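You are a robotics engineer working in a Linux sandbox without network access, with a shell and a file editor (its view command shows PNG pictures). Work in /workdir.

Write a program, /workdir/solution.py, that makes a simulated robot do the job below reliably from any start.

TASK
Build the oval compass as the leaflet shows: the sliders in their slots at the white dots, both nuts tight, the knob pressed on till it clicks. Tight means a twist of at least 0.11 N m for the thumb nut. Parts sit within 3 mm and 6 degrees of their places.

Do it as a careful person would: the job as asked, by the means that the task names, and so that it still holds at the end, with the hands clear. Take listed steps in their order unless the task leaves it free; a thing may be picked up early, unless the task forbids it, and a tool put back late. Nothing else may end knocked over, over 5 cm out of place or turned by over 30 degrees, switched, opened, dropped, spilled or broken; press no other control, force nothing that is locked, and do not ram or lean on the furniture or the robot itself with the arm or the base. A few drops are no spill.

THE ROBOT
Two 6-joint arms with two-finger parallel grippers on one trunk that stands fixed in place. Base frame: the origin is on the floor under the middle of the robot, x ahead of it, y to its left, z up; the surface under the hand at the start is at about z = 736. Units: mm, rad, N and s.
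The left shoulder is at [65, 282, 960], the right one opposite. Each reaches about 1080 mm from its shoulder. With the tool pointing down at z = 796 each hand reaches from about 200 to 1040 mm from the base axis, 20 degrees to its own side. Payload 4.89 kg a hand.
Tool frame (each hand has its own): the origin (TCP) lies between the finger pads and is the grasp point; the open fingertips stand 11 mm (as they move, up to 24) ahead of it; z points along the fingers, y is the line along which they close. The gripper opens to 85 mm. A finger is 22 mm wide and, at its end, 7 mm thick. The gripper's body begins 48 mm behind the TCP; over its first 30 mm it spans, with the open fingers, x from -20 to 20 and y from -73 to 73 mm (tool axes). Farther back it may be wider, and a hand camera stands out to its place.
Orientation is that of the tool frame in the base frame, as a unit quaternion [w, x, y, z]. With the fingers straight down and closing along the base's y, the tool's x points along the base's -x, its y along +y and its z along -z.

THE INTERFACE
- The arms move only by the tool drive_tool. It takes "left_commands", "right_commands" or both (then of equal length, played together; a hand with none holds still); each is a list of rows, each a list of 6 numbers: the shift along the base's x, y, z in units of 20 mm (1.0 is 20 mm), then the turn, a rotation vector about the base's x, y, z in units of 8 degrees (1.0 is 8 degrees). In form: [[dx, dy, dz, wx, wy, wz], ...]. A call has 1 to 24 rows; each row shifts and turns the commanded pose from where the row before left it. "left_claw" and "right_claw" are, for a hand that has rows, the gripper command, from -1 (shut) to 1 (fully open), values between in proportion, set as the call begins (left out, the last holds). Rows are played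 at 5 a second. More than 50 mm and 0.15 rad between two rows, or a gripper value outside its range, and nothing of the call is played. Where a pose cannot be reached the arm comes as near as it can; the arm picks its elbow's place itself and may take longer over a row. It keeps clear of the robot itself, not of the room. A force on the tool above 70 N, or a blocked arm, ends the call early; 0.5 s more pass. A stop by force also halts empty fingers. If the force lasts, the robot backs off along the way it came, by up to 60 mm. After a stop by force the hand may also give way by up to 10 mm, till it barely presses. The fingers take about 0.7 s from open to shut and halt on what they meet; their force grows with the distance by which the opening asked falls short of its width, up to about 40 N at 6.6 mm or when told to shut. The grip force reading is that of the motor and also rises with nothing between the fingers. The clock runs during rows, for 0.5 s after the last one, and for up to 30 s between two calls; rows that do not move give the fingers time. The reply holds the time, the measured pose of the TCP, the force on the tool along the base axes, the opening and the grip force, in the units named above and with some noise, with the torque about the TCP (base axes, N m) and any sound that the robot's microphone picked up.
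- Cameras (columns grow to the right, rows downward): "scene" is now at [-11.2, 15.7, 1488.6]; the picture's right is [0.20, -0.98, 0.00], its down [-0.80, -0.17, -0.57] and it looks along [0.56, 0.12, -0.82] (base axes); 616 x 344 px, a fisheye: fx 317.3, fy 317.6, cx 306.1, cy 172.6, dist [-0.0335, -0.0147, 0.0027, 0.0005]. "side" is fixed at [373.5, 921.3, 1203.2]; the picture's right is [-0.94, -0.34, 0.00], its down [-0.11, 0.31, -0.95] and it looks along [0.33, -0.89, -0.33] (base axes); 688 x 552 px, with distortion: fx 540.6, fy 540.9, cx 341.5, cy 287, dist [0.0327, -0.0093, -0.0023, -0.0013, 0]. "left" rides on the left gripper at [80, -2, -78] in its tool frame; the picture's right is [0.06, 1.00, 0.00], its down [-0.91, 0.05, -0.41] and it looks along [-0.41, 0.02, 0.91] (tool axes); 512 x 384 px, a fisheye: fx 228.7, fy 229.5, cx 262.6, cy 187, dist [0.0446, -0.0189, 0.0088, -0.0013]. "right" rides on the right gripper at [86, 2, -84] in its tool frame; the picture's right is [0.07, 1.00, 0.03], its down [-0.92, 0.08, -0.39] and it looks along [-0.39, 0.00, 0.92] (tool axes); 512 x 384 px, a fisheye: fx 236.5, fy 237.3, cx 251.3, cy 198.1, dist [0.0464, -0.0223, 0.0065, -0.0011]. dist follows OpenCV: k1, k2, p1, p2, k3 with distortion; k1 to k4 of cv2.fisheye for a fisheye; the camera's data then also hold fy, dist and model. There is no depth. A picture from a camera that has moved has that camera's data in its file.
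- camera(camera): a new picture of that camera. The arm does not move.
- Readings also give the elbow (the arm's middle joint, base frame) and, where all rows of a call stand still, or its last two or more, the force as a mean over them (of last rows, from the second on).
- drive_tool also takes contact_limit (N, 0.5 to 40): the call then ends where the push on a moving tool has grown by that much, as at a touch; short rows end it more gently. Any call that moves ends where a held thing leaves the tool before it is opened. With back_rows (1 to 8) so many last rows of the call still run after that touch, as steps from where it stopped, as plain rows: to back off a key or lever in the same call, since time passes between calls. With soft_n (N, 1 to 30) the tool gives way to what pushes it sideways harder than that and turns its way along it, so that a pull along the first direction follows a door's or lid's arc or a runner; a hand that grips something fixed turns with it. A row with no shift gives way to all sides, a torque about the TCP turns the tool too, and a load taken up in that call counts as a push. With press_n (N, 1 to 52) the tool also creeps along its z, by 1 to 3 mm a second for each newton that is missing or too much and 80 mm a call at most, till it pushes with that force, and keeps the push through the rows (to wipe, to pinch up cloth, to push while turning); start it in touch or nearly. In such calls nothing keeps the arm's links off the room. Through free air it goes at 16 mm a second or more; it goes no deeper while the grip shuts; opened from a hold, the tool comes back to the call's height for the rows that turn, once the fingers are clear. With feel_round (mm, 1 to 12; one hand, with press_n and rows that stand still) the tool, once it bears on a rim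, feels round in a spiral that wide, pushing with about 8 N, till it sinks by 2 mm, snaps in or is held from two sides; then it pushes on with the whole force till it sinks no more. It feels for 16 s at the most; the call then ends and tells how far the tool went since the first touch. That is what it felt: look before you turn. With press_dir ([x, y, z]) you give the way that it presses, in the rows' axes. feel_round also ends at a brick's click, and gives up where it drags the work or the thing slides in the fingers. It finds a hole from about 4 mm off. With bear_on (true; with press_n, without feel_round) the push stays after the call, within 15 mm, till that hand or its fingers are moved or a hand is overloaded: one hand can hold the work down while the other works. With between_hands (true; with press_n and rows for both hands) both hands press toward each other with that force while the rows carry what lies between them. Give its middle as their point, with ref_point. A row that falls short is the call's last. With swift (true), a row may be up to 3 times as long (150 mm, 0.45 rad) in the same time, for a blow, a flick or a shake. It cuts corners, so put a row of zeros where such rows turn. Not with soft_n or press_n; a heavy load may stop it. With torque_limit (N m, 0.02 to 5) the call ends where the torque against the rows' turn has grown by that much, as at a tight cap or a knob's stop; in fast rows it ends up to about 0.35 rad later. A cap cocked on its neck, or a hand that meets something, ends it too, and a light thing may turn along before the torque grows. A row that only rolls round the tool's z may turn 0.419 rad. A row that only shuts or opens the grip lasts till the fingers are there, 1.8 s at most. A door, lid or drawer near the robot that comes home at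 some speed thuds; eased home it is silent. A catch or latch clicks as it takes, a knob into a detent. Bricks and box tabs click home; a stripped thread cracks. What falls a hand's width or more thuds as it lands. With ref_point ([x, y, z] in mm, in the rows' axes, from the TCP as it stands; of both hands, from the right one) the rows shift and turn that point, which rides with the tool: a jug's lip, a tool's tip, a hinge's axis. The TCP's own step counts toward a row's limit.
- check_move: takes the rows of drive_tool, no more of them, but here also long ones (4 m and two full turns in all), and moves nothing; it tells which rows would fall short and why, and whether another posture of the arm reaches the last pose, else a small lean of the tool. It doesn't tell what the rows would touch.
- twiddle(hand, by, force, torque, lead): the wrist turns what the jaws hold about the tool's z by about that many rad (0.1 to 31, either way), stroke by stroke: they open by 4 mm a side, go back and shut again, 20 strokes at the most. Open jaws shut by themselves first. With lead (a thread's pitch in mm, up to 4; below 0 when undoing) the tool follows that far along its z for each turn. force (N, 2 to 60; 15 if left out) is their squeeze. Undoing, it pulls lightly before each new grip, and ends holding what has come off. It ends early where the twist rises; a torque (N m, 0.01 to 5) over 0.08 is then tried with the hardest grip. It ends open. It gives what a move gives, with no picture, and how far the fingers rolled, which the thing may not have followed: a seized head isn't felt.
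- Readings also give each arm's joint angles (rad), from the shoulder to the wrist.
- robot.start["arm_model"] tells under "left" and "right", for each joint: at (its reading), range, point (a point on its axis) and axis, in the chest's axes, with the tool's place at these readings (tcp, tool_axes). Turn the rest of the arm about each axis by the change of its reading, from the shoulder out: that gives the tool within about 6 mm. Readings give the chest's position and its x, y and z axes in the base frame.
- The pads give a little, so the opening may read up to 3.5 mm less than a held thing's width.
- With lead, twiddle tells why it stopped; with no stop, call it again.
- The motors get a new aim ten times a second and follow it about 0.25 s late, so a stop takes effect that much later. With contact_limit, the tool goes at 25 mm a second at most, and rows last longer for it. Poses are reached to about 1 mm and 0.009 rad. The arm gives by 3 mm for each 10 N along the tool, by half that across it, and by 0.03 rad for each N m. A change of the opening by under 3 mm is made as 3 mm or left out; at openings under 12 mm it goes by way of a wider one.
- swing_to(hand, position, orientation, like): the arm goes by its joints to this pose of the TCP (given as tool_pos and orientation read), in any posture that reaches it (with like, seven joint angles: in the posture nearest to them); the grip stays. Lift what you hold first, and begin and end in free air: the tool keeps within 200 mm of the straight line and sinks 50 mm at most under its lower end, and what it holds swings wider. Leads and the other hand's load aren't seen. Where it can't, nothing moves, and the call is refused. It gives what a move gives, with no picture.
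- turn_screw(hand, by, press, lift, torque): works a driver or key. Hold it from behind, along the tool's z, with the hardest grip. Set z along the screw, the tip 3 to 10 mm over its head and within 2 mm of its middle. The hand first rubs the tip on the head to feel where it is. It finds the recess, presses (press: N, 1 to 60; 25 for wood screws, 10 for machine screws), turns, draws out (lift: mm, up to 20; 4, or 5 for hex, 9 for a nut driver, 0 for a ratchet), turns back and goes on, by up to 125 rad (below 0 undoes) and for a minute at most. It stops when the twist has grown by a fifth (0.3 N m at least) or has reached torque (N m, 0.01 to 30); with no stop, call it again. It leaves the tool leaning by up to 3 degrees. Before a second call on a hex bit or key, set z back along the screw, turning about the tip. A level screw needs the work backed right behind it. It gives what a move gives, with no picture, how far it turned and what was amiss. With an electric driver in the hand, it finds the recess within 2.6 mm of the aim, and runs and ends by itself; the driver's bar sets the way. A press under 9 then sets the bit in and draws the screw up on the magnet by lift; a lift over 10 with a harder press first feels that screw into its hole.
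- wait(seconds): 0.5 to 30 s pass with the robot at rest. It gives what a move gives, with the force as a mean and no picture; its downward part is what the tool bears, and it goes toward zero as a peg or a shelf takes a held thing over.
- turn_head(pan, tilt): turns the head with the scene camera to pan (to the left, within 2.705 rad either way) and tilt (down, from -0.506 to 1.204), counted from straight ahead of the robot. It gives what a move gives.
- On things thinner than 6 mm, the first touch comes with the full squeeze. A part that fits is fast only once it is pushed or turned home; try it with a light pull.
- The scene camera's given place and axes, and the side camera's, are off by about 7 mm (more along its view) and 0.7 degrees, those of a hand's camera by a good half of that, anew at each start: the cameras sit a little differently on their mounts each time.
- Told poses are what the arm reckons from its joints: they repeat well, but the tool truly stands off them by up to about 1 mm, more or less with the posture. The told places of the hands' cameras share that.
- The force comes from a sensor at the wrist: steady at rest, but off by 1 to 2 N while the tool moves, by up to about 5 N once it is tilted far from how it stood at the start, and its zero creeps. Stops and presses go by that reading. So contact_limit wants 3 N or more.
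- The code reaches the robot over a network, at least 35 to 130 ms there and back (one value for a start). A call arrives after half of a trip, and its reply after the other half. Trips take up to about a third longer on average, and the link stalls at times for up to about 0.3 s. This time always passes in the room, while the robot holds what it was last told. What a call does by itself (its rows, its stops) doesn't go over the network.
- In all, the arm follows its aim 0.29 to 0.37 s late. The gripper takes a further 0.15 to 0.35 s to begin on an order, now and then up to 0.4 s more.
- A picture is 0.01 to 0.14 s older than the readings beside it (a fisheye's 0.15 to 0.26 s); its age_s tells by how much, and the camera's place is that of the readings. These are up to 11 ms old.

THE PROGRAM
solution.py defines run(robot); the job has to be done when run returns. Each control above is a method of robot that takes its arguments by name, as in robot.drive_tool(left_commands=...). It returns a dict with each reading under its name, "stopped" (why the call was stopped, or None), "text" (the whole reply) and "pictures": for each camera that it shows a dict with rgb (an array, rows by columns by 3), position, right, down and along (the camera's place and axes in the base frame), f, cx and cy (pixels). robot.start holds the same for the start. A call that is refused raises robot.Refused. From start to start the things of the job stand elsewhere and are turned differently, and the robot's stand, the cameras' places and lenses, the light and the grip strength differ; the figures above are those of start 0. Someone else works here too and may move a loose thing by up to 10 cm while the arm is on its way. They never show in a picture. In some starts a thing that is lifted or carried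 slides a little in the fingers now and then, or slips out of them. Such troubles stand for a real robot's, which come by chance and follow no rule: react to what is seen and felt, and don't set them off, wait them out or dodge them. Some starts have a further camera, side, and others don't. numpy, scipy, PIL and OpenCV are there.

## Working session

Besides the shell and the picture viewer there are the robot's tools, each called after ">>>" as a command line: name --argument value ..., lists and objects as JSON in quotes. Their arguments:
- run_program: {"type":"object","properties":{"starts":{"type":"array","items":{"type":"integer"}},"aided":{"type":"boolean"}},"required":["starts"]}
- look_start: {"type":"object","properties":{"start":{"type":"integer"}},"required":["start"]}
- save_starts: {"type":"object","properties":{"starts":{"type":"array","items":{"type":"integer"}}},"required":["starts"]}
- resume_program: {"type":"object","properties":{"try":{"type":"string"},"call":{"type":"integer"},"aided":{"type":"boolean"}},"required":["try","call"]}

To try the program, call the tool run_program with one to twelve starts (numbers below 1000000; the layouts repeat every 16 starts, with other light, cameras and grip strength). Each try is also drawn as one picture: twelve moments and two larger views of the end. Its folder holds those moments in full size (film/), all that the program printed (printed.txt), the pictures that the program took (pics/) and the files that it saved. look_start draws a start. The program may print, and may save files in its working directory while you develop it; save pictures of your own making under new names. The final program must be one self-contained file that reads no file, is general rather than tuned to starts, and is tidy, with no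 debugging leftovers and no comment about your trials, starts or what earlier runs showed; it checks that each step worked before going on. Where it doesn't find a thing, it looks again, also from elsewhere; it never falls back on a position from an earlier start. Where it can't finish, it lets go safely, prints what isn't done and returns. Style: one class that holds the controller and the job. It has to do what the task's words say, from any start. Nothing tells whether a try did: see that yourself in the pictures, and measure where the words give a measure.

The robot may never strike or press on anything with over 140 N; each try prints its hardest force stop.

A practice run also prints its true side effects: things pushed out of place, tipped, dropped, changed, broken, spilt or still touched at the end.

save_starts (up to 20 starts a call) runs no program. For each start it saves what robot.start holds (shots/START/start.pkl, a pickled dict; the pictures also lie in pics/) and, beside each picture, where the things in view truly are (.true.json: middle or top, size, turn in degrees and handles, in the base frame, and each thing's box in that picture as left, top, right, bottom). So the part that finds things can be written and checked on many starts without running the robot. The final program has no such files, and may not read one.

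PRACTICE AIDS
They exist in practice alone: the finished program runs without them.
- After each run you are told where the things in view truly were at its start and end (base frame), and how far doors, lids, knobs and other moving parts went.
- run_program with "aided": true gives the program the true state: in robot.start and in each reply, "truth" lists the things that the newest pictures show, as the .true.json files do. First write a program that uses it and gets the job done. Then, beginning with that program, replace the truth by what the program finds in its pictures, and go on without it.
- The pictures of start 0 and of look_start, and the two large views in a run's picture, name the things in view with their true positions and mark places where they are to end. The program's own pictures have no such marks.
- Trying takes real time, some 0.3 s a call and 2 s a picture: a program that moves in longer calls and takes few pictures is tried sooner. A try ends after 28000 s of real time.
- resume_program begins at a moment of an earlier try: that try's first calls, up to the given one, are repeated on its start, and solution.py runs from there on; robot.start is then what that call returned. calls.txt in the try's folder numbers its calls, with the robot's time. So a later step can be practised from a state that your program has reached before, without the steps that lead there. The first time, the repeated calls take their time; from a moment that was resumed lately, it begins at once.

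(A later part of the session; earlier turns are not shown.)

```bash
cd /workdir && cat src/d_job.py | head -520
```

```text
# ---------------------------------------------------------------- the robot at work

STILL = [0.0] * 6
LEANS = (0, 180, *np.ravel(np.outer((12, 22, 30, 38, 46, 52, 60, 68, 90, 115, 150), (1, -1))))
SPOTS = np.array([shift(x, y, 0) for x in range(430, 781, 25) for y in range(-300, 301, 25)])
MID_TABLE = np.array([620.0, 0.0, 0.0])
LIFT = {"disc": 2, "pencil": 32}  # enough to slide the one and to draw the other from its holder
TIGHT_TWIST = 0.19  # N m: the 0.11 that the task asks for, and a margin
STROKE = 5.6  # rad
TRIES = 12


class CompassBuilder:
    """Works with one hand at a time. Heights count from the table top, as that hand reckons it.
    A step that finds something amiss raises RuntimeError and is then tried anew."""

    def __init__(self, robot):
        self.robot, self.state, self.hand = robot, robot.start, HANDS[0]
        self.table = dict.fromkeys(HANDS, TABLE_GUESS)
        self.mount = dict.fromkeys(HANDS, np.eye(4))
        self.eye = {hand: carry(inv(self.told_pose(hand)), robot.start["pictures"][hand]["position"])
                    for hand in HANDS}
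        self.table_tint, self.calibrated = {}, set()
        self.scale, self.surveys, self.look_alikes = 1.0, 0, []
        self.heights = np.zeros(CELLS.shape[:2], np.float32)
        self.parts = [
            SimpleNamespace(kind=kind, pose=None, seated=False, fast=False, misses=[], doubts=0)
            for kind in ("disc", "slider", "slider", "arm", "nut", "nut", "knob", "pencil")]
        self.disc, self.arm, self.knob, self.pencil = (self.parts[i] for i in (0, 3, 6, 7))
        self.sliders, self.nuts = self.parts[1:3], self.parts[4:6]
        self.held = self.grip = self.work_place = None
        self.clicked = self.retrying = False
        self.chance = np.random.default_rng(0)

    # ------------------------------------------------------------ moving

    def told_pose(self, hand):
        pose = shift(self.state[f"{hand}_tool_pos"])
        pose[:3, :3] = Rotation.from_quat(np.roll(self.state[f"{hand}_orientation"], -1)).as_matrix()
        return pose

    def pose(self):
        return raised(self.told_pose(self.hand), -self.table[self.hand])

    def reading(self, name):
        return self.state[f"{self.hand}_{name}"]

    def upright(self, place, roll=0.0):
        """The tool's pose at this place with the fingers straight down and this roll of the wrist."""
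        x, _, _, _ = wrist_axes(self.hand, place, -Z)
        return shift(place) @ turn(Z, heading(-x) - np.degrees(roll)) @ DOWN

    def drive(self, rows, gap=None, **limits):
        """Plays the rows; returns why they were stopped, if they were."""
        if gap is not None:
            limits[f"{self.hand}_claw"] = float(np.clip(gap / 42.5 - 1, -1, 1))
        for start in range(0, len(rows), 24):
            commands = {f"{self.hand}_commands": np.array(rows[start:start + 24], float).tolist()}
            self.state = self.robot.drive_tool(**commands, **limits)
            self.clicked |= any(sound in str(self.state.get("heard")) for sound in ("snap", "click"))
            if self.held:
                self.held.pose = self.pose() @ inv(self.grip.tool)
                if ("left the tool" in (self.state["stopped"] or "")
                        or self.reading("finger_gap") < 0.5 * self.grip.width):
                    lost, self.held = self.held, None
                    lost.pose = level(raised(lost.pose, -lost.pose[2, 3]))
                    raise RuntimeError(f"the {lost.kind} left the fingers")
            if self.state["stopped"]:
                return self.state["stopped"]
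        return None

    def move(self, *poses, step=40.0, **settings):
        """Moves along these poses, with a halt at each sharp corner."""
        rows = []
        for start, end in zip((self.pose(),) + poses, poses):
            leg = rows_between(self.hand, start, end, step)
            if rows and angle_between(np.array(rows[-1][:3]), np.array(leg[0][:3])) > 50:
                rows.append(STILL)
            rows += leg
        stopped = self.drive(rows + [STILL] * 2, **settings)
        if stopped or poses and self.off_by(poses[-1]) > 15:
            raise RuntimeError(f"a move ended early: {stopped or 'out of reach'}")

    def off_by(self, pose):
        """How far the fingertips are from where this pose has them; a degree counts as 1.2 mm."""
        error = inv(pose @ shift(0, 0, 30)) @ self.pose() @ shift(0, 0, 30)
        return max(length(error[:3, 3]), 70 * Rotation.from_matrix(error[:3, :3]).magnitude())

    def align(self, pose):
        """Goes exactly to a near pose. The arm ignores small steps, so it gets there by a hop."""
        for _ in range(3):
            if self.off_by(pose) > 0.45:
                self.move(raised(pose, 4) @ turn(Z, 1.6), pose)
        if self.off_by(pose) > 2:
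            raise RuntimeError("the arm does not reach its aim")

    def probe(self, pose, step=2.0):
        """Goes slowly towards a pose till the hand touches something; returns the way left."""
        self.drive(rows_between(self.hand, self.pose(), pose, step) + [STILL], contact_limit=4)
        return length(pose[:3, 3] - self.pose()[:3, 3])

    def rise(self, height, step=12.0):
        self.move(raised(self.pose(), height), step=step)

    def unload(self):
        """Takes a downward push off the work."""
        self.drive([[0, 0, max(self.reading("ft_force")[2], 0) / STIFFNESS / 20, 0, 0, 0]])

    def span(self, gap=None):
        """Points that span the hand and what it holds, in the tool frame."""
        points = hand_points(self.reading("finger_gap") if gap is None else gap)
        if self.held:
            points = np.vstack([points, carry(inv(self.grip.tool), self.filling(self.held.kind))])
        return points

    def lift_needed(self, poses, gap):
        """By how much each of these poses must rise for the hand and its load to have room."""
        depths = depths_in(self.obstacles(self.held), 10, poses, self.span(gap)).max(1)
        return depths + (10 if self.held else 20)

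    def travel(self, pose, gap=None):
        """Goes to a pose from above, over what stands on the way. A load is kept near the table."""
        start, step = self.pose(), 15.0 if self.held else 35.0
        poses = way(self.hand, start, pose, 4 * len(rows_between(self.hand, start, pose, step)))
        if self.held:
            margin = 80 if self.held is self.arm else 25
            poses = detour(self.hand, self.obstacles(self.held), margin, poses)
        lifts = np.maximum(self.lift_needed(poses, gap), -np.inf if self.held else 0)
        lifts[[0, -1]] = np.maximum(lifts[[0, -1]], 0)
        levels = ndimage.maximum_filter1d(poses[:, 2, 3] + lifts, 11)[::4]
        stops, marks = poses[::4], np.arange(len(levels))
        stops[:, 2, 3] = np.max(levels - 0.8 * step * np.abs(marks - marks[:, None]), axis=1)
        stops[:, :3, 3] -= overreach(self.hand, stops)
        self.move(*stops, pose, gap=gap, step=1.35 * step)

    def park(self):
        rest = shift(460, 540 * SIDE[self.hand], 280) @ DOWN
        if self.off_by(rest) > 10:
            self.travel(rest, gap=30)

    def use(self, hand):
        if hand != self.hand:
            self.park()
            self.hand = hand

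    def hand_for(self, place):
        """The hand at work, if it reaches this place with ease; else the nearer one."""
        stays = reaches_down(self.hand, place) and SIDE[self.hand] * place[1] > -240
        return max(HANDS, key=lambda hand: (hand in self.calibrated, hand == self.hand and stays,
                                            SIDE[hand] * place[1]))

    # ------------------------------------------------------------ what is where

    def bodies(self, kind, pose=np.eye(4)):
        return [carry(pose, body * self.scale) for body in BODIES[kind]]

    def placed(self, parts):
        return [body for part in parts if part and part.pose is not None
                for body in self.bodies(part.kind, part.pose)]

    def built_in(self, kind):
        return self.placed([part for part in self.parts if part.seated and part.kind == kind])

    def filling(self, kind):
        """Points all over a part, in its own frame."""
        corners = [body[::1 + len(body) // 40] for body in self.bodies(kind)]
        return np.vstack([c.mean(0) + (c - c.mean(0)) * (share, share, 1) for c in corners
                          for share in np.linspace(1, 0, 2 + int(np.ptp(c[:, 0]) / 30))])

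    def middle(self, part):
        return carry(part.pose, middle_of(part.kind) * self.scale)

    def on(self, part, place):
        """A place given on a part of scale 1, as a level pose over the table."""
        return level(part.pose @ resized(place, self.scale))

    def grounded(self, part, pose):
        """The part's pose when it is turned like this and touches the table at the origin."""
        attitude = resized(pose, 0)
        return raised(attitude, max(-np.vstack(self.bodies(part.kind, attitude))[:, 2].min(), 0))

    def radius(self, place):
        """How far a place lies from the disc's axis, at scale 1."""
        return length((place - self.disc.pose[:3, 3])[:2]) / self.scale

    def ground(self, place):
        """The height of the disc under this place, or else of the table."""
        radius = self.radius(place)
        height = DISC_TOP if radius < PLATFORM_RADIUS else SLOT_FLOOR if radius < DISC_RADIUS else 0
        return height * self.scale

    def perched(self, part):
        """Whether a small loose part lies on the disc or against it."""
        return part.kind in PERCHES and self.radius(self.middle(part)) < DISC_RADIUS + 15

    def obstacles(self, *left_out):
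        return with_bodies(self.heights, self.placed(
            [part for part in self.parts if all(part is not other for other in left_out)]))

    def chart(self, *views):
        """Takes what the views show into the map of heights."""
        seen = heights_seen(views, self.placed(self.parts))
        below = ((length(CELLS[..., :2] - views[-1].pose[:2, 3]) < 120)
                 & (sample(grow(views[-1].clear, -6), project(views[-1], CELLS)) > 0.5))
        self.heights = np.minimum(seen, np.maximum(self.heights, LOOSE_HEIGHT * below))

    def shift_assembly(self, disc_pose):
        motion = disc_pose @ inv(self.disc.pose)
        for part in self.parts:
            if part.seated or part is self.disc:
                part.pose = motion @ part.pose

    # ------------------------------------------------------------ looking round

    def settle(self, view):
        """Gives the view its camera's true pose, as far as that is known by now."""
        view.pose = raised(view.told, -self.table[view.hand]) @ self.mount[view.hand]
        return view

    def snap(self):
        view = read_picture(self.robot.camera(camera=self.hand)["pictures"][self.hand])
        view.hand = self.hand
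        self.settle(view)
        pixels = np.dstack(np.mgrid[:view.rgb.shape[0], :view.rgb.shape[1]][::-1])
        gripper = [carry(self.pose(), body) for body in gripper_bodies(self.reading("finger_gap"))]
        view.clear = ((length(pixels - view.centre) < 1.08 * view.focal[0])
                      & ~grow(draw(view, gripper), 2 if self.hand in self.calibrated else 10))
        view.clear[[0, -1]] = view.clear[:, [0, -1]] = False
        if self.hand not in self.table_tint:
            beneath = length(at_height(view, pixels, 0) - (650, view.pose[1, 3], 0)) < 190
            self.table_tint[self.hand] = np.median(view.tint[view.clear & beneath], 0)
        sort_colours(view, self.table_tint[self.hand])
        return view

    def look_at(self, point, attitude, distance, ray=(-0.1, 0, 1)):
        """A view of a point along a ray (in tool axes), with the hand in about this attitude. It
        backs off, and leans towards its shoulder, as far as room and reach make it."""
        towards = unit((LEFT_SHOULDER * (1, SIDE[self.hand], 1) - point) * (X + Y))
        choices = [(lean, more) for lean in range(0, 50, 4) for more in range(0, 160, 15)]
        poses = np.array([shift(point) @ turn(np.cross(Z, towards), lean) @ resized(attitude, 0)
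                          @ shift(-self.eye[self.hand] - (distance + more) * unit(np.array(ray)))
                          for lean, more in choices])
        gap = None if self.held else 30
        costs = np.dot(choices, (1, 0.25)) + 5 * np.maximum(self.lift_needed(poses, gap), 0)
        self.travel(poses[np.argmin(costs + 1e4 * ~in_reach(self.hand, poses, 0))], gap)
        return self.snap()

    def sweep(self):
        """Views of the whole table from both hands, from other places each time."""
        views = []
        for hand in sorted(HANDS, key=lambda other: other != self.hand):
            self.use(hand)
            for x, y, lean in ((570, 60, 0), (780, 70, 20), (780, 270, 20), (600, 270, 0)):
                dx, dy, yaw = self.chance.uniform(-40, 40, 3) * min(self.surveys, 1)
                place = shift(x + dx, (y + dy) * SIDE[hand], 230)
                self.travel(place @ turn(Z, yaw) @ turn(Y, -lean) @ DOWN, gap=5)
                views.append(self.snap())
        self.surveys += 1
        return views

    def survey(self):
        """Finds the disc and the loose parts anywhere on the table and maps what else is there."""
        views = self.sweep()
        disc = max(map(sight_disc, views), key=lambda found: found.score)
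        if disc.score < 0.3:
            raise RuntimeError("the disc is not to be seen")
        if not self.calibrated:
            self.scale = disc.scale
            self.disc.pose = self.work_place = shift(disc.place)
        self.shift_assembly(shift(disc.place - self.disc.pose[:3, 3]) @ self.disc.pose)
        disc_as_seen = self.placed([self.disc])
        if not self.calibrated:
            self.heights = heights_seen(views, disc_as_seen)
            self.calibrate(HANDS[int(disc.place[1] < 0)])
        views = [self.settle(view) for view in views]
        for kind in AREA:
            self.take_stock(views, kind)
        self.heights = heights_seen(views, disc_as_seen + self.placed(self.parts[1:]))

    def take_stock(self, views, kind):
        """Puts the loose parts of a kind where the views agree best on seeing one, the nearest to
        the disc first. One that is known to lie on the disc counts as seen, as it hardly shows."""
        loose = [part for part in self.parts if part.kind == kind and not part.seated]
        found = [sightings(view, kind, self.scale, self.built_in(kind)) for view in views]
        found.append([SimpleNamespace(score=1.0, pose=part.pose, place=self.middle(part))
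                      for part in loose if part.pose is not None and self.perched(part)])
        near, taken = 45 if kind == "arm" else 18, []

        def support(one):
            votes = [max([other.score ** 3 for other in seen if length(other.place - one.place) < near],
                         default=0) for seen in found]
            letdowns = [other == kind and length((one.place - place)[:2]) < 24
                        for other, place in self.look_alikes]
            return (one.score + sum(votes)) * 0.5 ** sum(letdowns)

        likely = [one for seen in found for one in seen if one.score > 0.4]
        for one in sorted(likely, key=support)[::-1]:
            if all(length((one.place - other.place)[:2]) > 24 for other in taken):
                taken.append(one)
        poses = sorted((one.pose for one in taken[:len(loose)]),
                       key=lambda pose: length((pose - self.disc.pose)[:2, 3]))
        for part, pose in itertools.zip_longest(loose, poses):
            part.pose = pose

    def calibrate(self, hand):
        """Learns on the disc's dots how this hand's camera sits, and the height of the table."""
        self.use(hand)
        centre, views = self.middle(self.disc), []
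        for i in range(9):
            attitude = turn(carry(turn(Z, 137 * i), X), 20) @ self.upright(centre, 0.5 * i - 2)
            ray = (0.22 * np.cos(2.1 * i) - 0.15, 0.4 * np.sin(2.1 * i), 1)
            views.append(self.look_at(centre, attitude, 180 + 20 * (i % 3), ray))
            found = sight_disc(views[-1])
            centre = found.place if found.score > 0.3 else centre
        self.shift_assembly(shift((centre - self.disc.pose[:3, 3]) * (X + Y)) @ self.disc.pose)
        mount, dots, agreement = fit_mount(views)
        if len(dots) == 0 or agreement < 0.7:
            raise RuntimeError("the views of the disc's dots do not agree")
        if len(dots) == len(DOTS):
            self.scale = np.sqrt(dots.var(0).sum() / DOTS.var(0).sum())
        self.mount[hand] = mount
        for other in {hand, *(set(HANDS) - self.calibrated)}:
            self.table[other] = dots[:, 2].mean() - DISC_TOP * self.scale
        rims = [sight_disc(self.settle(view)) for view in views]
        if len(dots) != len(DOTS) and not self.calibrated:
            self.scale = np.median([found.scale for found in rims if found.score > 0.2] + [self.scale])
        self.calibrated.add(hand)
        self.see_disc(views[-1])

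    # ------------------------------------------------------------ measuring loose parts

    def fit(self, views, kind, pose, slack, **options):
        holes = [hole * self.scale for hole in HOLES.get(kind, ())]
        return fit_pose(views, shape(kind, self.scale), pose, slack, holes, **options)

    def sight_part(self, view, part):
        """The patch near the part's last known place that looks most like it."""
        place = self.middle(part)
        found = [one for one in sightings(view, part.kind, self.scale, self.built_in(part.kind))
                 if one.score > 0.4 and length(one.place - place) < 170]
        return max(found, key=lambda one: one.score - length(one.place - place) / 300, default=None)

    def across(self, place, part):
        """An upright tool pose from which a long part shows from side to side of the picture."""
        pose = self.upright(place)
        return pose @ turn(-Z, wrap(heading(part.pose[:3, 0]) - heading(pose[:3, 1]), 180))

    def examine(self, part):
        """Measures how a loose part lies, from aslant and from above. Tells whether it is there.
        A small one that lies on the disc in no known way counts as missed already."""
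        for side, roll, pitch in ((1, 0.0, 0.0), (-1, -0.5, 0.2), (1, 1.0, -0.2)):
            views, seen = [], []
            for slant, distance in ((0.25 * side, 215), (0, 175 if part is self.arm else 150)):
                place = self.middle(part)
                attitude = self.across(place, part) if part is self.arm else self.upright(place, roll)
                attitude = attitude @ spin((slant, pitch, 0))
                views.append(self.look_at(place, attitude, distance, (-0.05, -slant, 1)))
                seen.append(self.sight_part(views[-1], part))
                part.pose = seen[-1].pose if seen[-1] else part.pose
            if not any(seen) and side < 0:
                break
            if all(seen) and self.measure(part, views, seen):
                self.chart(*views)
                return True
        lodged = all(seen) and self.perched(part)
        part.misses += [self.hand] * 2 * lodged
        return lodged

    def measure(self, part, views, seen):
        """Tries each way in which the part may lie against the views; keeps the one that fits best.
        It may lean or lie on something only if it is higher than it would be on the table."""
        def merit(fit):
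            bore = sum(bore_evidence(view, fit[0], self.scale) for view in views if part is self.knob)
            return fit[1] + 0.05 * (fit[0][2, 2] > 0.9) + 0.5 * bore

        place, middle = seen[-1].place, middle_of(part.kind) * self.scale
        lift = meeting_point([view.pose[:3, 3] for view in views], [one.place for one in seen])
        half_turn = shift(place) @ turn(Z, 180) @ shift(-place)
        guesses = seen[-1].guesses + [half_turn @ pose for pose in seen[-1].guesses
                                      if part is self.arm or abs(pose[2, 2]) < 0.9]
        fits = [self.fit(views, part.kind, guess, (6, 6, 0.1, 0, 0, 12)) for guess in guesses]
        if max(match for _, match in fits) < (0.95 if part is self.arm else 0.65):
            for guess in guesses:
                pose, match = self.fit(views, part.kind, shift(lift - carry(guess, middle)) @ guess,
                                       (6, 6, 6, 15, 15, 12), reaches=(9, 6, 4, 3, 2, 2))
                if (carry(pose, middle) - carry(guess, middle))[2] > 2.5:
                    fits.append((pose, match - 0.05))
        pose, match = max(fits, key=merit)
        part.pose = pose if match > 0.45 else part.pose
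        return match > 0.45

    def see_held(self, view):
        """Measures how the part sits between the fingers, where it may have slid or turned. They
        can hide all of the pencil."""
        part, pivot = self.held, self.pose() @ shift(0, 0, 20)
        lean, twist = 1.5 if part.kind in ("nut", "knob") else 6, 15 if part.kind == "slider" else 0.5
        near, far = (4, 2, 2), (12, 9, 6, 4, 2, 2)
        fits = [self.fit([view], part.kind, raised(part.pose, -slid), (1, 1, 8, 0, lean, twist),
                         pivot=pivot, reaches=reaches)
                for slid, reaches in ((0, near), (0, far), (9, far))]
        pose, match = max(fits, key=lambda fit: fit[1] + 0.08 * (fit is fits[0]))
        if match > 0.6:
            part.pose, self.grip.tool = pose, inv(pose) @ self.pose()
        elif part.doubts < 2 and part is not self.pencil:
            part.doubts += 1
            raise RuntimeError(f"the {part.kind} does not sit in the fingers as it was taken")

    # ------------------------------------------------------------ measuring the compass

    def see_disc(self, view):
        """Measures the disc's place on its rim, and its heading on the dots while they show."""
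        found = sight_disc(view)
        if found.score < 0.2:
            return False
        self.shift_assembly(shift(found.place - self.disc.pose[:3, 3]) @ self.disc.pose)
        pose, match = self.fit([view], "disc", self.disc.pose, (5, 5, 0, 0, 0, 0),
                               hidden=self.placed([self.held, self.arm]))
        dots = at_height(view, sight_dots(view, pose[:3, 3]), DISC_TOP * self.scale)
        self.shift_assembly(pose if self.arm.seated else fit_dots(pose, dots, self.scale))
        return match > 0.4

    def see_slider(self, view, slider, seat):
        """Measures a slider in its slot, on its neck and stud."""
        offsets = np.arange(-44, 45, 2)
        poses = np.array([self.on(self.disc, seat @ shift(x, 0, 0)) for x in offsets])
        necks = carry_each(poses, block([(12, 2), (6, 2)], NECK_TOP, NECK_TOP) * self.scale)
        votes = sample(view.masks["slider"][0], project(view, necks)).mean(1)
        guess = poses[np.argmax(votes - 1e-3 * np.abs(offsets))]
        slider.pose, match = fit_pose([view], self.bodies("slider")[1:], guess, (5, 0.5, 0, 0, 0, 1),
                                      pivot=guess)
        return match > 0.45

    def sight_arm(self, view):
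        """Of all poses that the studs let the arm take on the disc, the one most like the view."""
        def count(kind, poses, points):
            pixels = project(view, carry_each(poses, self.scale * np.array(points)))
            return sample(view.masks[kind][0] & view.clear, pixels).sum(1)

        def best(poses):
            votes = count("arm", poses, within) - count("arm", poses, around)
            for nut, x in zip(self.nuts, STUD_HOLES):
                votes += nut.fast * count("nut", poses, circle(10, ARM_TOP + NUT_TOP, x))
            return poses[np.argmax(votes - 0.1 * length((poses - self.arm.pose)[:, :3, 3]))]

        within = [(x, y, ARM_TOP) for x in range(-82, 83, 4) for y in (-8, 8)]
        around = along_loop(block([(88, 14)], ARM_TOP, ARM_TOP)[[0, 2, 6, 4]], 4)[0]
        swings = np.array([resized(swung(angle), self.scale) for angle in range(-36, 54, 3)])
        rough = best((self.disc.pose @ twists(2)[:, None] @ swings).reshape(-1, 4, 4))
        return best(rough @ [shift(x, y, 0) for x in range(-16, 17) for y in range(-2, 3)])

    def see_arm(self, view):
        """Measures the arm on its studs, and with it the parts that it carries and links. Its free
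        end may droop a little."""
        riders = [(part, inv(self.arm.pose) @ part.pose) for part in self.parts[4:] if part.seated]
        guess, hidden = self.sight_arm(view), self.placed([self.held])
        covers = [body for part, mount in riders for body in self.bodies(part.kind, guess @ mount)]
        holes = [] if self.pencil.seated else [HOLES["arm"][-1] * self.scale]
        pivot = guess @ shift(STUD_HOLES[1] * self.scale, 0, 0)
        pose, match = fit_pose([view], self.bodies("arm"), guess, (6, 6, 0.3, 0, 2, 6), holes,
                               hidden + covers, (9, 6, 4, 3, 2), pivot)
        if match < 0.4:
            return False
        self.arm.pose = pose
        for part, mount in riders:
            part.pose = level(pose @ mount)
        studs = [self.on(self.arm, shift(x, 0, 0)) for x in STUD_HOLES]
        for i, nut in enumerate(self.nuts):
            if nut.seated:
                pose, match = self.fit([view], "nut", nut.pose, (3, 3, 0, 0, 0, 0), hidden=hidden)
                if match > 0.5 and length((pose - studs[i])[:2, 3]) < 4:
                    studs[i] = nut.pose = pose
                elif nut.fast and not self.held:
                    return False
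        spokes = [(stud - self.disc.pose)[:3, 3] for stud in studs]
        bearing = heading(np.cross(Z, spokes[0]) + spokes[1])
        self.disc.pose = fit_slots(view, shift(self.disc.pose[:3, 3]) @ turn(Z, bearing), self.scale,
                                   self.placed(self.parts[3:]))
        for slider, seat, stud in zip(self.sliders, SLIDER_SEATS, studs):
            slider.pose = self.on(self.disc, seat)
            slider.pose[:2, 3] = stud[:2, 3]
        return True

    def inspect(self, place, attitude=None):
        """Looks down on a place on the disc and measures what has been built so far."""
        for tries in range(4):
            point = self.on(self.disc, place)[:3, 3]
            if self.arm.seated or not self.held:
                attitude = self.across(point, self.arm) if self.arm.seated else self.upright(point)
                anew = tries > 0 or self.retrying
                attitude = attitude @ turn(Z, anew * self.chance.uniform(-30, 30))
            view = self.look_at(point, attitude, (145 if self.held else 165) + 30 * tries)
            if self.see_disc(view) and length(self.on(self.disc, place)[:3, 3] - point) < 20:
                if not self.arm.seated or self.see_arm(view):
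                    return view
        raise RuntimeError("the compass does not look as it should")

    def check(self, place):
        """Inspects a place on the disc with a hand that can also work there."""
        self.use(self.hand_for(self.on(self.disc, place)[:3, 3]))
        return self.inspect(place)

    def confirm(self, part, place):
        """Checks that a part stands at its place on the arm."""
        for back in (35, 0):
            view = self.check(ARM_SEAT @ place @ shift(-back * np.sign(place[0, 3]), 0, 0))
            if self.fit([view], part.kind, part.pose, (2, 2, 1, 2, 2, 0))[1] > 0.5:
                return
        part.seated = False
        raise RuntimeError(f"the {part.kind} is not in its place")

    def astray(self, part, seat):
        """How far a part stands from its seat on the disc, seen from above."""
        return length((part.pose - self.on(self.disc, seat))[:2, 3])

    # ------------------------------------------------------------ choosing grips and places

    def grips(self, part, pose):
        """Every way to take the part when it lies in this pose."""
        poses = [pose @ turn(Z, twist) for twist in range(0, 180, SYMMETRY[part.kind])]
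```

```bash
cd /workdir && sed -n 520,1070p src/d_job.py | head -290
```

```text
        poses = [pose @ turn(Z, twist) for twist in range(0, 180, SYMMETRY[part.kind])]
        slope = pose[2, 1]
        if part is self.arm and abs(slope) > 0.1:
            poses += [raised(pose @ spin(-np.arcsin(slope) * X), -11 * self.scale * abs(slope))]
        ways = itertools.product(poses, HOLDS[part.kind], LEANS)
        return [grip for grip in (self.grip_on(part, *one) for one in ways) if grip]

    def grip_on(self, part, pose, hold, lean):
        """The grip with this hold and lean, if there is room for it: the tool's pose in the part's
        frame, and how the part rests once it is put down. A grip from its underside can only lay
        it down; any other can stand it up."""
        canted = turn(Z, hold.angle) @ turn(Y, hold.cant)
        tips = shift(hold.point * self.scale) @ canted @ turn(Y, lean) @ DOWN
        stands = abs(lean) < 80
        lying = RESTS[part.kind][:2][-1]
        rest = self.grounded(part, turn(Z, hold.angle) @ inv(canted) if stands else lying)
        frames, width = (pose @ tips, rest @ tips), hold.width * self.scale
        if any(frame[2, 2] > -0.3 or abs(frame[2, 1]) > 0.4 for frame in frames):
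            return None
        floors = (1.2 + (part is not self.disc) * self.ground(frames[0][:3, 3]),
                  hold.floor * self.scale if stands else 1.0)
        depth = min(hold.depth, *((frame[2, 3] - floor - np.abs(frame[2, :2]) @ (11, width / 2 + 12))
                                  / -frame[2, 2] for frame, floor in zip(frames, floors)))
        tool = tips @ shift(0, 0, depth - tip_length(width))
        bite = depth + np.abs(turn(Y, lean + hold.cant)[::2, 2]) @ hold.face
        if bite < 2 or not clears_table(np.array([pose, rest]) @ tool):
            return None
        cost = (hold.cost + 0.5 * (hold.depth - depth) + 2 * max(5 - bite, 0) + 10 * (lean != 0)
                + 40 * abs(frames[0][2, 1]) + 0.15 * max(abs(lean), angle_between(frames[0][:3, 2], -Z))
                + (0 if stands else 10 if self.perched(part) else 120 if abs(pose[2, 2]) < 0.5 else 60))
        true = stands if part is self.pencil else part.pose[2, 2] > 0.997 and lean == hold.cant == 0
        return SimpleNamespace(pose=pose, tool=tool, rest=rest, width=width, gap=width + hold.play,
                               cost=cost, true=true and not self.perched(part))

    def choose_grip(self, part, seat, change_cost):
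        """The best hand and grip. The grip is `direct` if it can take the part to its seat at once."""
        grips, heights, choices = self.grips(part, part.pose), self.obstacles(part), []
        tools = np.array([grip.pose @ grip.tool for grip in grips])
        seats = np.zeros((0, 4, 4)) if seat is None else seat @ twists(SYMMETRY[part.kind])
        for hand in HANDS if grips else ():
            costs = (effort(hand, heights, tools, grips[0].gap) + change_cost * (hand != self.hand)
                     + 30 * (hand not in self.calibrated) + 8 * part.misses.count(hand)
                     + self.chance.uniform(0, 8 * len(part.misses), len(grips)))
            for cost, grip in zip(costs, grips):
                if cost < np.inf:
                    direct = grip.true and in_reach(hand, seats @ grip.tool).any()
                    choices.append((cost + grip.cost + 50 * (not direct), hand, grip, direct))
        if not choices:
            part.pose = part.pose if part is self.disc or self.perched(part) else None
            part.misses.append(self.hand)
            raise RuntimeError(f"no hand can take the {part.kind} as it lies")
        _, hand, grip, direct = min(choices, key=first)
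        grip.direct = direct
        return hand, grip

    def best_twist(self, seat):
        """Of the turns with which the held part fills its seat, the one that suits the hand best."""
        choices = twists(SYMMETRY[self.held.kind])
        heights = self.obstacles(self.held, self.disc, self.arm, *self.sliders)
        costs = effort(self.hand, heights, seat @ choices @ self.grip.tool, self.grip.gap)
        return choices[costs.argmin()]

    def free_spot(self):
        """The best pose in which to put the held part down: clear of all else and of the compass
        and, if it is to lie, turned so that the next grip can stand it up."""
        part, grip = self.held, self.grip
        rest = self.grounded(part, grip.pose) if part is self.pencil else grip.rest
        spots = (SPOTS[:, None] @ twists(30)).reshape(-1, 4, 4)
        poses = spots @ rest
        heights, ring = self.obstacles(part), circle(DISC_RADIUS + 8, DISC_TOP) * self.scale
        lane = np.vstack([carry(self.disc.pose, ring), carry(self.work_place, ring)])
        reserved = [lane] + self.bodies("arm", self.work_place @ resized(ARM_SEAT, self.scale))
        costs = crowding(with_bodies(heights, reserved), np.diag([1, 1, 0, 1]) @ poses,
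                         self.filling(part.kind)[::3], (15, 30, 50))
        costs += 0.02 * length((poses - part.pose)[:, :2, 3])
        costs += 0.01 * length((poses - self.work_place)[:, :2, 3])
        costs += 0.05 * np.maximum(length(poses[:, :3, 3] - MID_TABLE) - 220, 0)
        costs += sum(8 * ~reaches_down(hand, poses[:, :3, 3] + 25 * X) for hand in HANDS)
        if rest[2, 2] < 0.9:
            tools = [one.pose @ one.tool for one in self.grips(part, rest) if one.rest[2, 2] > 0.9]
            costs += sum(20 / len(tools) * ~in_reach(self.hand, spots @ tool) for tool in tools)
            costs += 0.04 * length(poses[:, :3, 3] - MID_TABLE)
        best = np.argsort(costs + 1e4 * ~in_reach(self.hand, poses @ grip.tool))[:300]
        costs = costs[best] + effort(self.hand, heights, poses[best] @ grip.tool, grip.gap)
        return poses[best[costs.argmin()]]

    def movable(self):
        """The parts that can be set aside, the arm first."""
        parts = (self.arm, self.knob, *self.nuts, *self.sliders)
        return [part for part in parts if part.pose is not None]

    def in_the_way(self, part, poses):
        """For each of these poses of the disc: whether a part hinders sliding it or building there."""
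        points, centres = carry(part.pose, self.filling(part.kind)), poses[:, :3, 3]
        ends = (poses @ resized(ARM_SEAT @ shift(PENCIL_HOLE, 0, 0), self.scale))[:, :3, 3]
        from_rim = passing_distance(points, self.disc.pose[:3, 3], centres) - DISC_RADIUS * self.scale
        return (from_rim < 12) | (passing_distance(points, centres, ends) < 28)

    def hinders(self, part):
        return self.in_the_way(part, self.work_place[None])[0]

    def best_work_place(self):
        """The disc's best pose for building: both hands must reach all of it, and there must be room
        on its way there, round it, round the arm's end and for the circling camera."""
        start = self.disc.pose
        poses = np.vstack([[start], *(SPOTS[:, None] @ resized(start, 0) @ twists(30))])
        heights, changes = self.obstacles(self.disc, *self.movable()), poses - start
        ground = np.vstack([circle(r, 0, count=r // 4) for r in (20, 50, 80)]) * self.scale
        end = carry(ARM_SEAT, circle(20, 0, PENCIL_HOLE, 6)) * (X + Y) * self.scale
        room = np.vstack([ground, end, circle(150, 100, count=24)])
        costs = crowding(heights, poses, room, (15, 30, 50))
        for share in np.linspace(0.2, 1, 5):
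            costs += 3 * crowding(heights, start + share * changes * (0, 0, 0, 1), ground, (0,))
        corners = carry_each(poses, np.vstack([circle(80, 0, count=8), end.mean(0)]))
        corners[1:] += 15 * X
        costs += sum(300 * ~reaches_down(hand, corners).all(1) for hand in HANDS)
        costs += sum(25 * self.in_the_way(part, poses) for part in self.movable())
        costs += 0.4 * np.maximum(np.abs(poses[:, 1, 3]) - 160, 0)
        costs[1:] += 20 + 0.03 * length(changes[1:, :3, 3]) + 3 * length(changes[1:, :3, 0])
        return poses[costs.argmin()]

    # ------------------------------------------------------------ picking and placing

    def find(self, part, seat=None):
        """Measures the part with the hand that suits it best; returns that hand's best grip."""
        hand, change_cost = None, 6
        for _ in range(6):
            if part.pose is None:
                self.survey()
                continue
            place = self.middle(part)
            hand = hand or self.hand_for(place)
            if hand not in self.calibrated:
                self.calibrate(hand)
            self.use(hand)
            if part is self.disc:
                self.chart(self.inspect(np.eye(4)))
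            elif not self.examine(part):
                self.look_alikes.append((part.kind, place))
                part.pose = hand = None
                continue
            elif len(part.misses) > 1 and part.kind in PERCHES:
                self.shove(part)
                continue
            elif part is self.arm and part.pose[2, 2] < 0.45:
                self.topple_arm()
                continue
            hand, grip = self.choose_grip(part, seat, change_cost)
            if hand == self.hand:
                return grip
            change_cost += 30
        raise RuntimeError(f"the {part.kind} is not to be found")

    def plan_shove(self, part, attitude):
        """A shove along the x of this attitude, off the disc and down its steps: what speaks
        against it, and the poses of the tool."""
        points, heights = carry(part.pose, self.filling(part.kind)), self.obstacles(part)
        middle, ahead = (points.min(0) + points.max(0)) / 2, attitude[:3, 0]
        distance = next(far for far in itertools.count(56, 4)
                        if self.radius(middle + far * ahead) > DISC_RADIUS + 45)
        motions = np.array([shift(far * ahead) for far in range(0, distance, 4)])
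        behind = middle - (((middle - points) @ ahead).max() + 16) * ahead
        starts = shift(behind[:2], tip_length(4)) @ attitude @ twists(180) @ DOWN
        tools = motions @ starts[np.abs(roll_of(self.hand, starts)).argmin()]
        lifts = depths_in(heights, 5, tools, hand_points(4)).max(1) + 1.5
        tools[:, 2, 3] += lifts
        cost = (crowding(heights, motions, points[::3] + 2 * Z).sum() / 4 + distance / 10
                + crowding(heights, motions[-1:], points[::3] * (X + Y), (10, 25, 40))[0]
                + length(middle + distance * ahead - MID_TABLE) / 10
                + 10 * max(lifts.max() - middle[2], 0) + self.chance.uniform(0, 10))
        return cost if in_reach(self.hand, tools).all() else np.inf, tools

    def shove(self, part):
        """Pushes a part that cannot be taken where it lies towards free table, as far as it goes."""
        part.misses.clear()
        cost, tools = min((self.plan_shove(part, attitude) for attitude in twists(15)), key=first)
        if cost < np.inf:
            self.travel(raised(tools[0], 30), gap=4)
            self.probe(tools[0], 3.0)
            with suppress(RuntimeError):
                self.move(*tools[1:], step=5, contact_limit=10)
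            self.rise(30)
            part.pose = shift((self.pose() - tools[0])[:2, 3], 0) @ part.pose

    def topple_arm(self):
        """Pushes an arm that stands on its edge or on its pin over, towards its underside."""
        pose = self.arm.pose
        ahead = unit(np.cross(Z, pose[:3, 0]))
        ahead *= -1 if ahead @ pose[:3, 2] > 0 else 1
        place = carry(pose, (-10, 0, ARM_TOP / 2)) + (tip_length(4) + 8 * abs(pose[2, 1])) * Z
        tools = shift(place) @ turn(Z, heading(ahead)) @ twists(180) @ DOWN
        tool = tools[np.abs(roll_of(self.hand, tools)).argmin()]
        self.travel(shift(25 * Z - 28 * ahead) @ tool, gap=4)
        self.probe(shift(-6 * Z - 28 * ahead) @ tool, 3.0)
        self.probe(shift(3 * Z + 2 * ahead) @ tool)
        self.rise(30)

    def close_on(self, part, width):
        self.drive([STILL] * 2, gap=0)
        if not -3.5 < self.reading("finger_gap") - width < 4:
            raise RuntimeError(f"the jaws did not close on the {part.kind}")

    def grasp(self, part, grip):
        """Comes down round the part and closes on it."""
        pose = grip.pose @ grip.tool
        top = np.vstack(self.placed([part]))[:, 2].max()
        above = raised(pose, max(top + 12 - carry(pose, tip_length(grip.gap) * Z)[2], 22))
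        part.misses.append(self.hand)
        self.travel(above, grip.gap)
        if part is self.disc:
            self.align(above)
        if self.probe(pose, 3.0) > 3.5:
            raise RuntimeError(f"the fingers met something on their way to the {part.kind}")
        self.close_on(part, grip.width)
        part.misses.clear()
        grip.tool = grip.tool @ shift((inv(pose) @ self.pose())[:3, 3] * (X + Z))

    def pick(self, part, grip):
        self.grasp(part, grip)
        self.held, self.grip = part, grip
        self.rise(LIFT.get(part.kind, 12), step=6.0)

    def let_go(self, play=10.0):
        """Opens the jaws a little and draws the hand up, clear of the part."""
        tall, self.held = self.held is self.pencil, None
        self.drive([STILL] * 2, gap=self.reading("finger_gap") + play)
        self.rise(55 if tall else 30)

    def lower(self, pose):
        """Lowers the held part towards a pose; returns how far over it the part touched down."""
        self.travel(raised(pose @ self.grip.tool, LIFT.get(self.held.kind, 12)))
        return self.probe(raised(pose @ self.grip.tool, -6)) - 6

    def put_down(self):
        """Sets what the hand holds on a free spot of the table, upright if the grip allows it. The
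        pencil goes back into its holder if it can. An arm that touches down early is upside down."""
        part, grip, spot = self.held, self.grip, self.grip.pose
        height = self.lower(spot) if part is self.pencil and spot[2, 2] > 0.9 else np.inf
        if height > 3.5:
            spot = self.free_spot()
            height = self.lower(spot)
        self.let_go(grip.gap - grip.width)
        part.pose = spot
        if part is self.arm and height > 7:
            part.pose = raised(spot, height - 3)
            self.topple_arm()

    def set_aside(self, part):
        """Moves a loose part to a free spot, if a closer look shows it in the way of the compass."""
        grip = self.find(part)
        if self.hinders(part):
            self.pick(part, grip)
            self.put_down()

    def fetch(self, part, seat):
        """Takes the part in a grip that can seat it, by way of the table where it has to."""
        for _ in range(5):
            grip = self.find(part, seat)
            self.pick(part, grip)
            if grip.direct:
                return
            self.put_down()
        raise RuntimeError(f"the {part.kind} does not come to stand where it can be taken")

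    def insert(self, aim, depth):
        """Lowers the held part from `depth` over its seat, where the tool is at `aim`, and tells
        whether it went in. On a stud it feels for the hole; elsewhere a push would tip the disc."""
        on_stud = self.held.kind in ("arm", "nut", "knob")
        self.travel(raised(aim, depth + 20))
        if self.probe(raised(aim, depth + 4), 4.0) > 3:
            raise RuntimeError(f"something lies on the {self.held.kind}'s place")
        self.align(raised(aim, depth + 4))
        self.probe(raised(aim, -6 if on_stud else -0.5), 1.5)
        for search in ({}, {"feel_round": 4}) if on_stud else ():
            if 3.5 < (self.pose() - aim)[2, 3] < depth + 3:
                self.drive([STILL] * 4, press_n=8, **search)
                self.unload()
        return -4.5 < (self.pose() - aim)[2, 3] < 3.5

    def install(self, part, seat_of, viewpoint, depth):
        """Fetches the part, measures both it and the compass anew and lowers it into its seat,
        which `seat_of` gives by the newest measures."""
        self.fetch(part, seat_of())
        twist = self.best_twist(seat_of())
        for tries in range(3):
            self.see_held(self.inspect(viewpoint, seat_of() @ twist @ self.grip.tool))
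            aside = shift(self.chance.uniform(-0.6, 0.6, 2) * tries, 0)
            self.clicked = False
            if self.insert(aside @ seat_of() @ twist @ self.grip.tool, depth * self.scale):
                return
```

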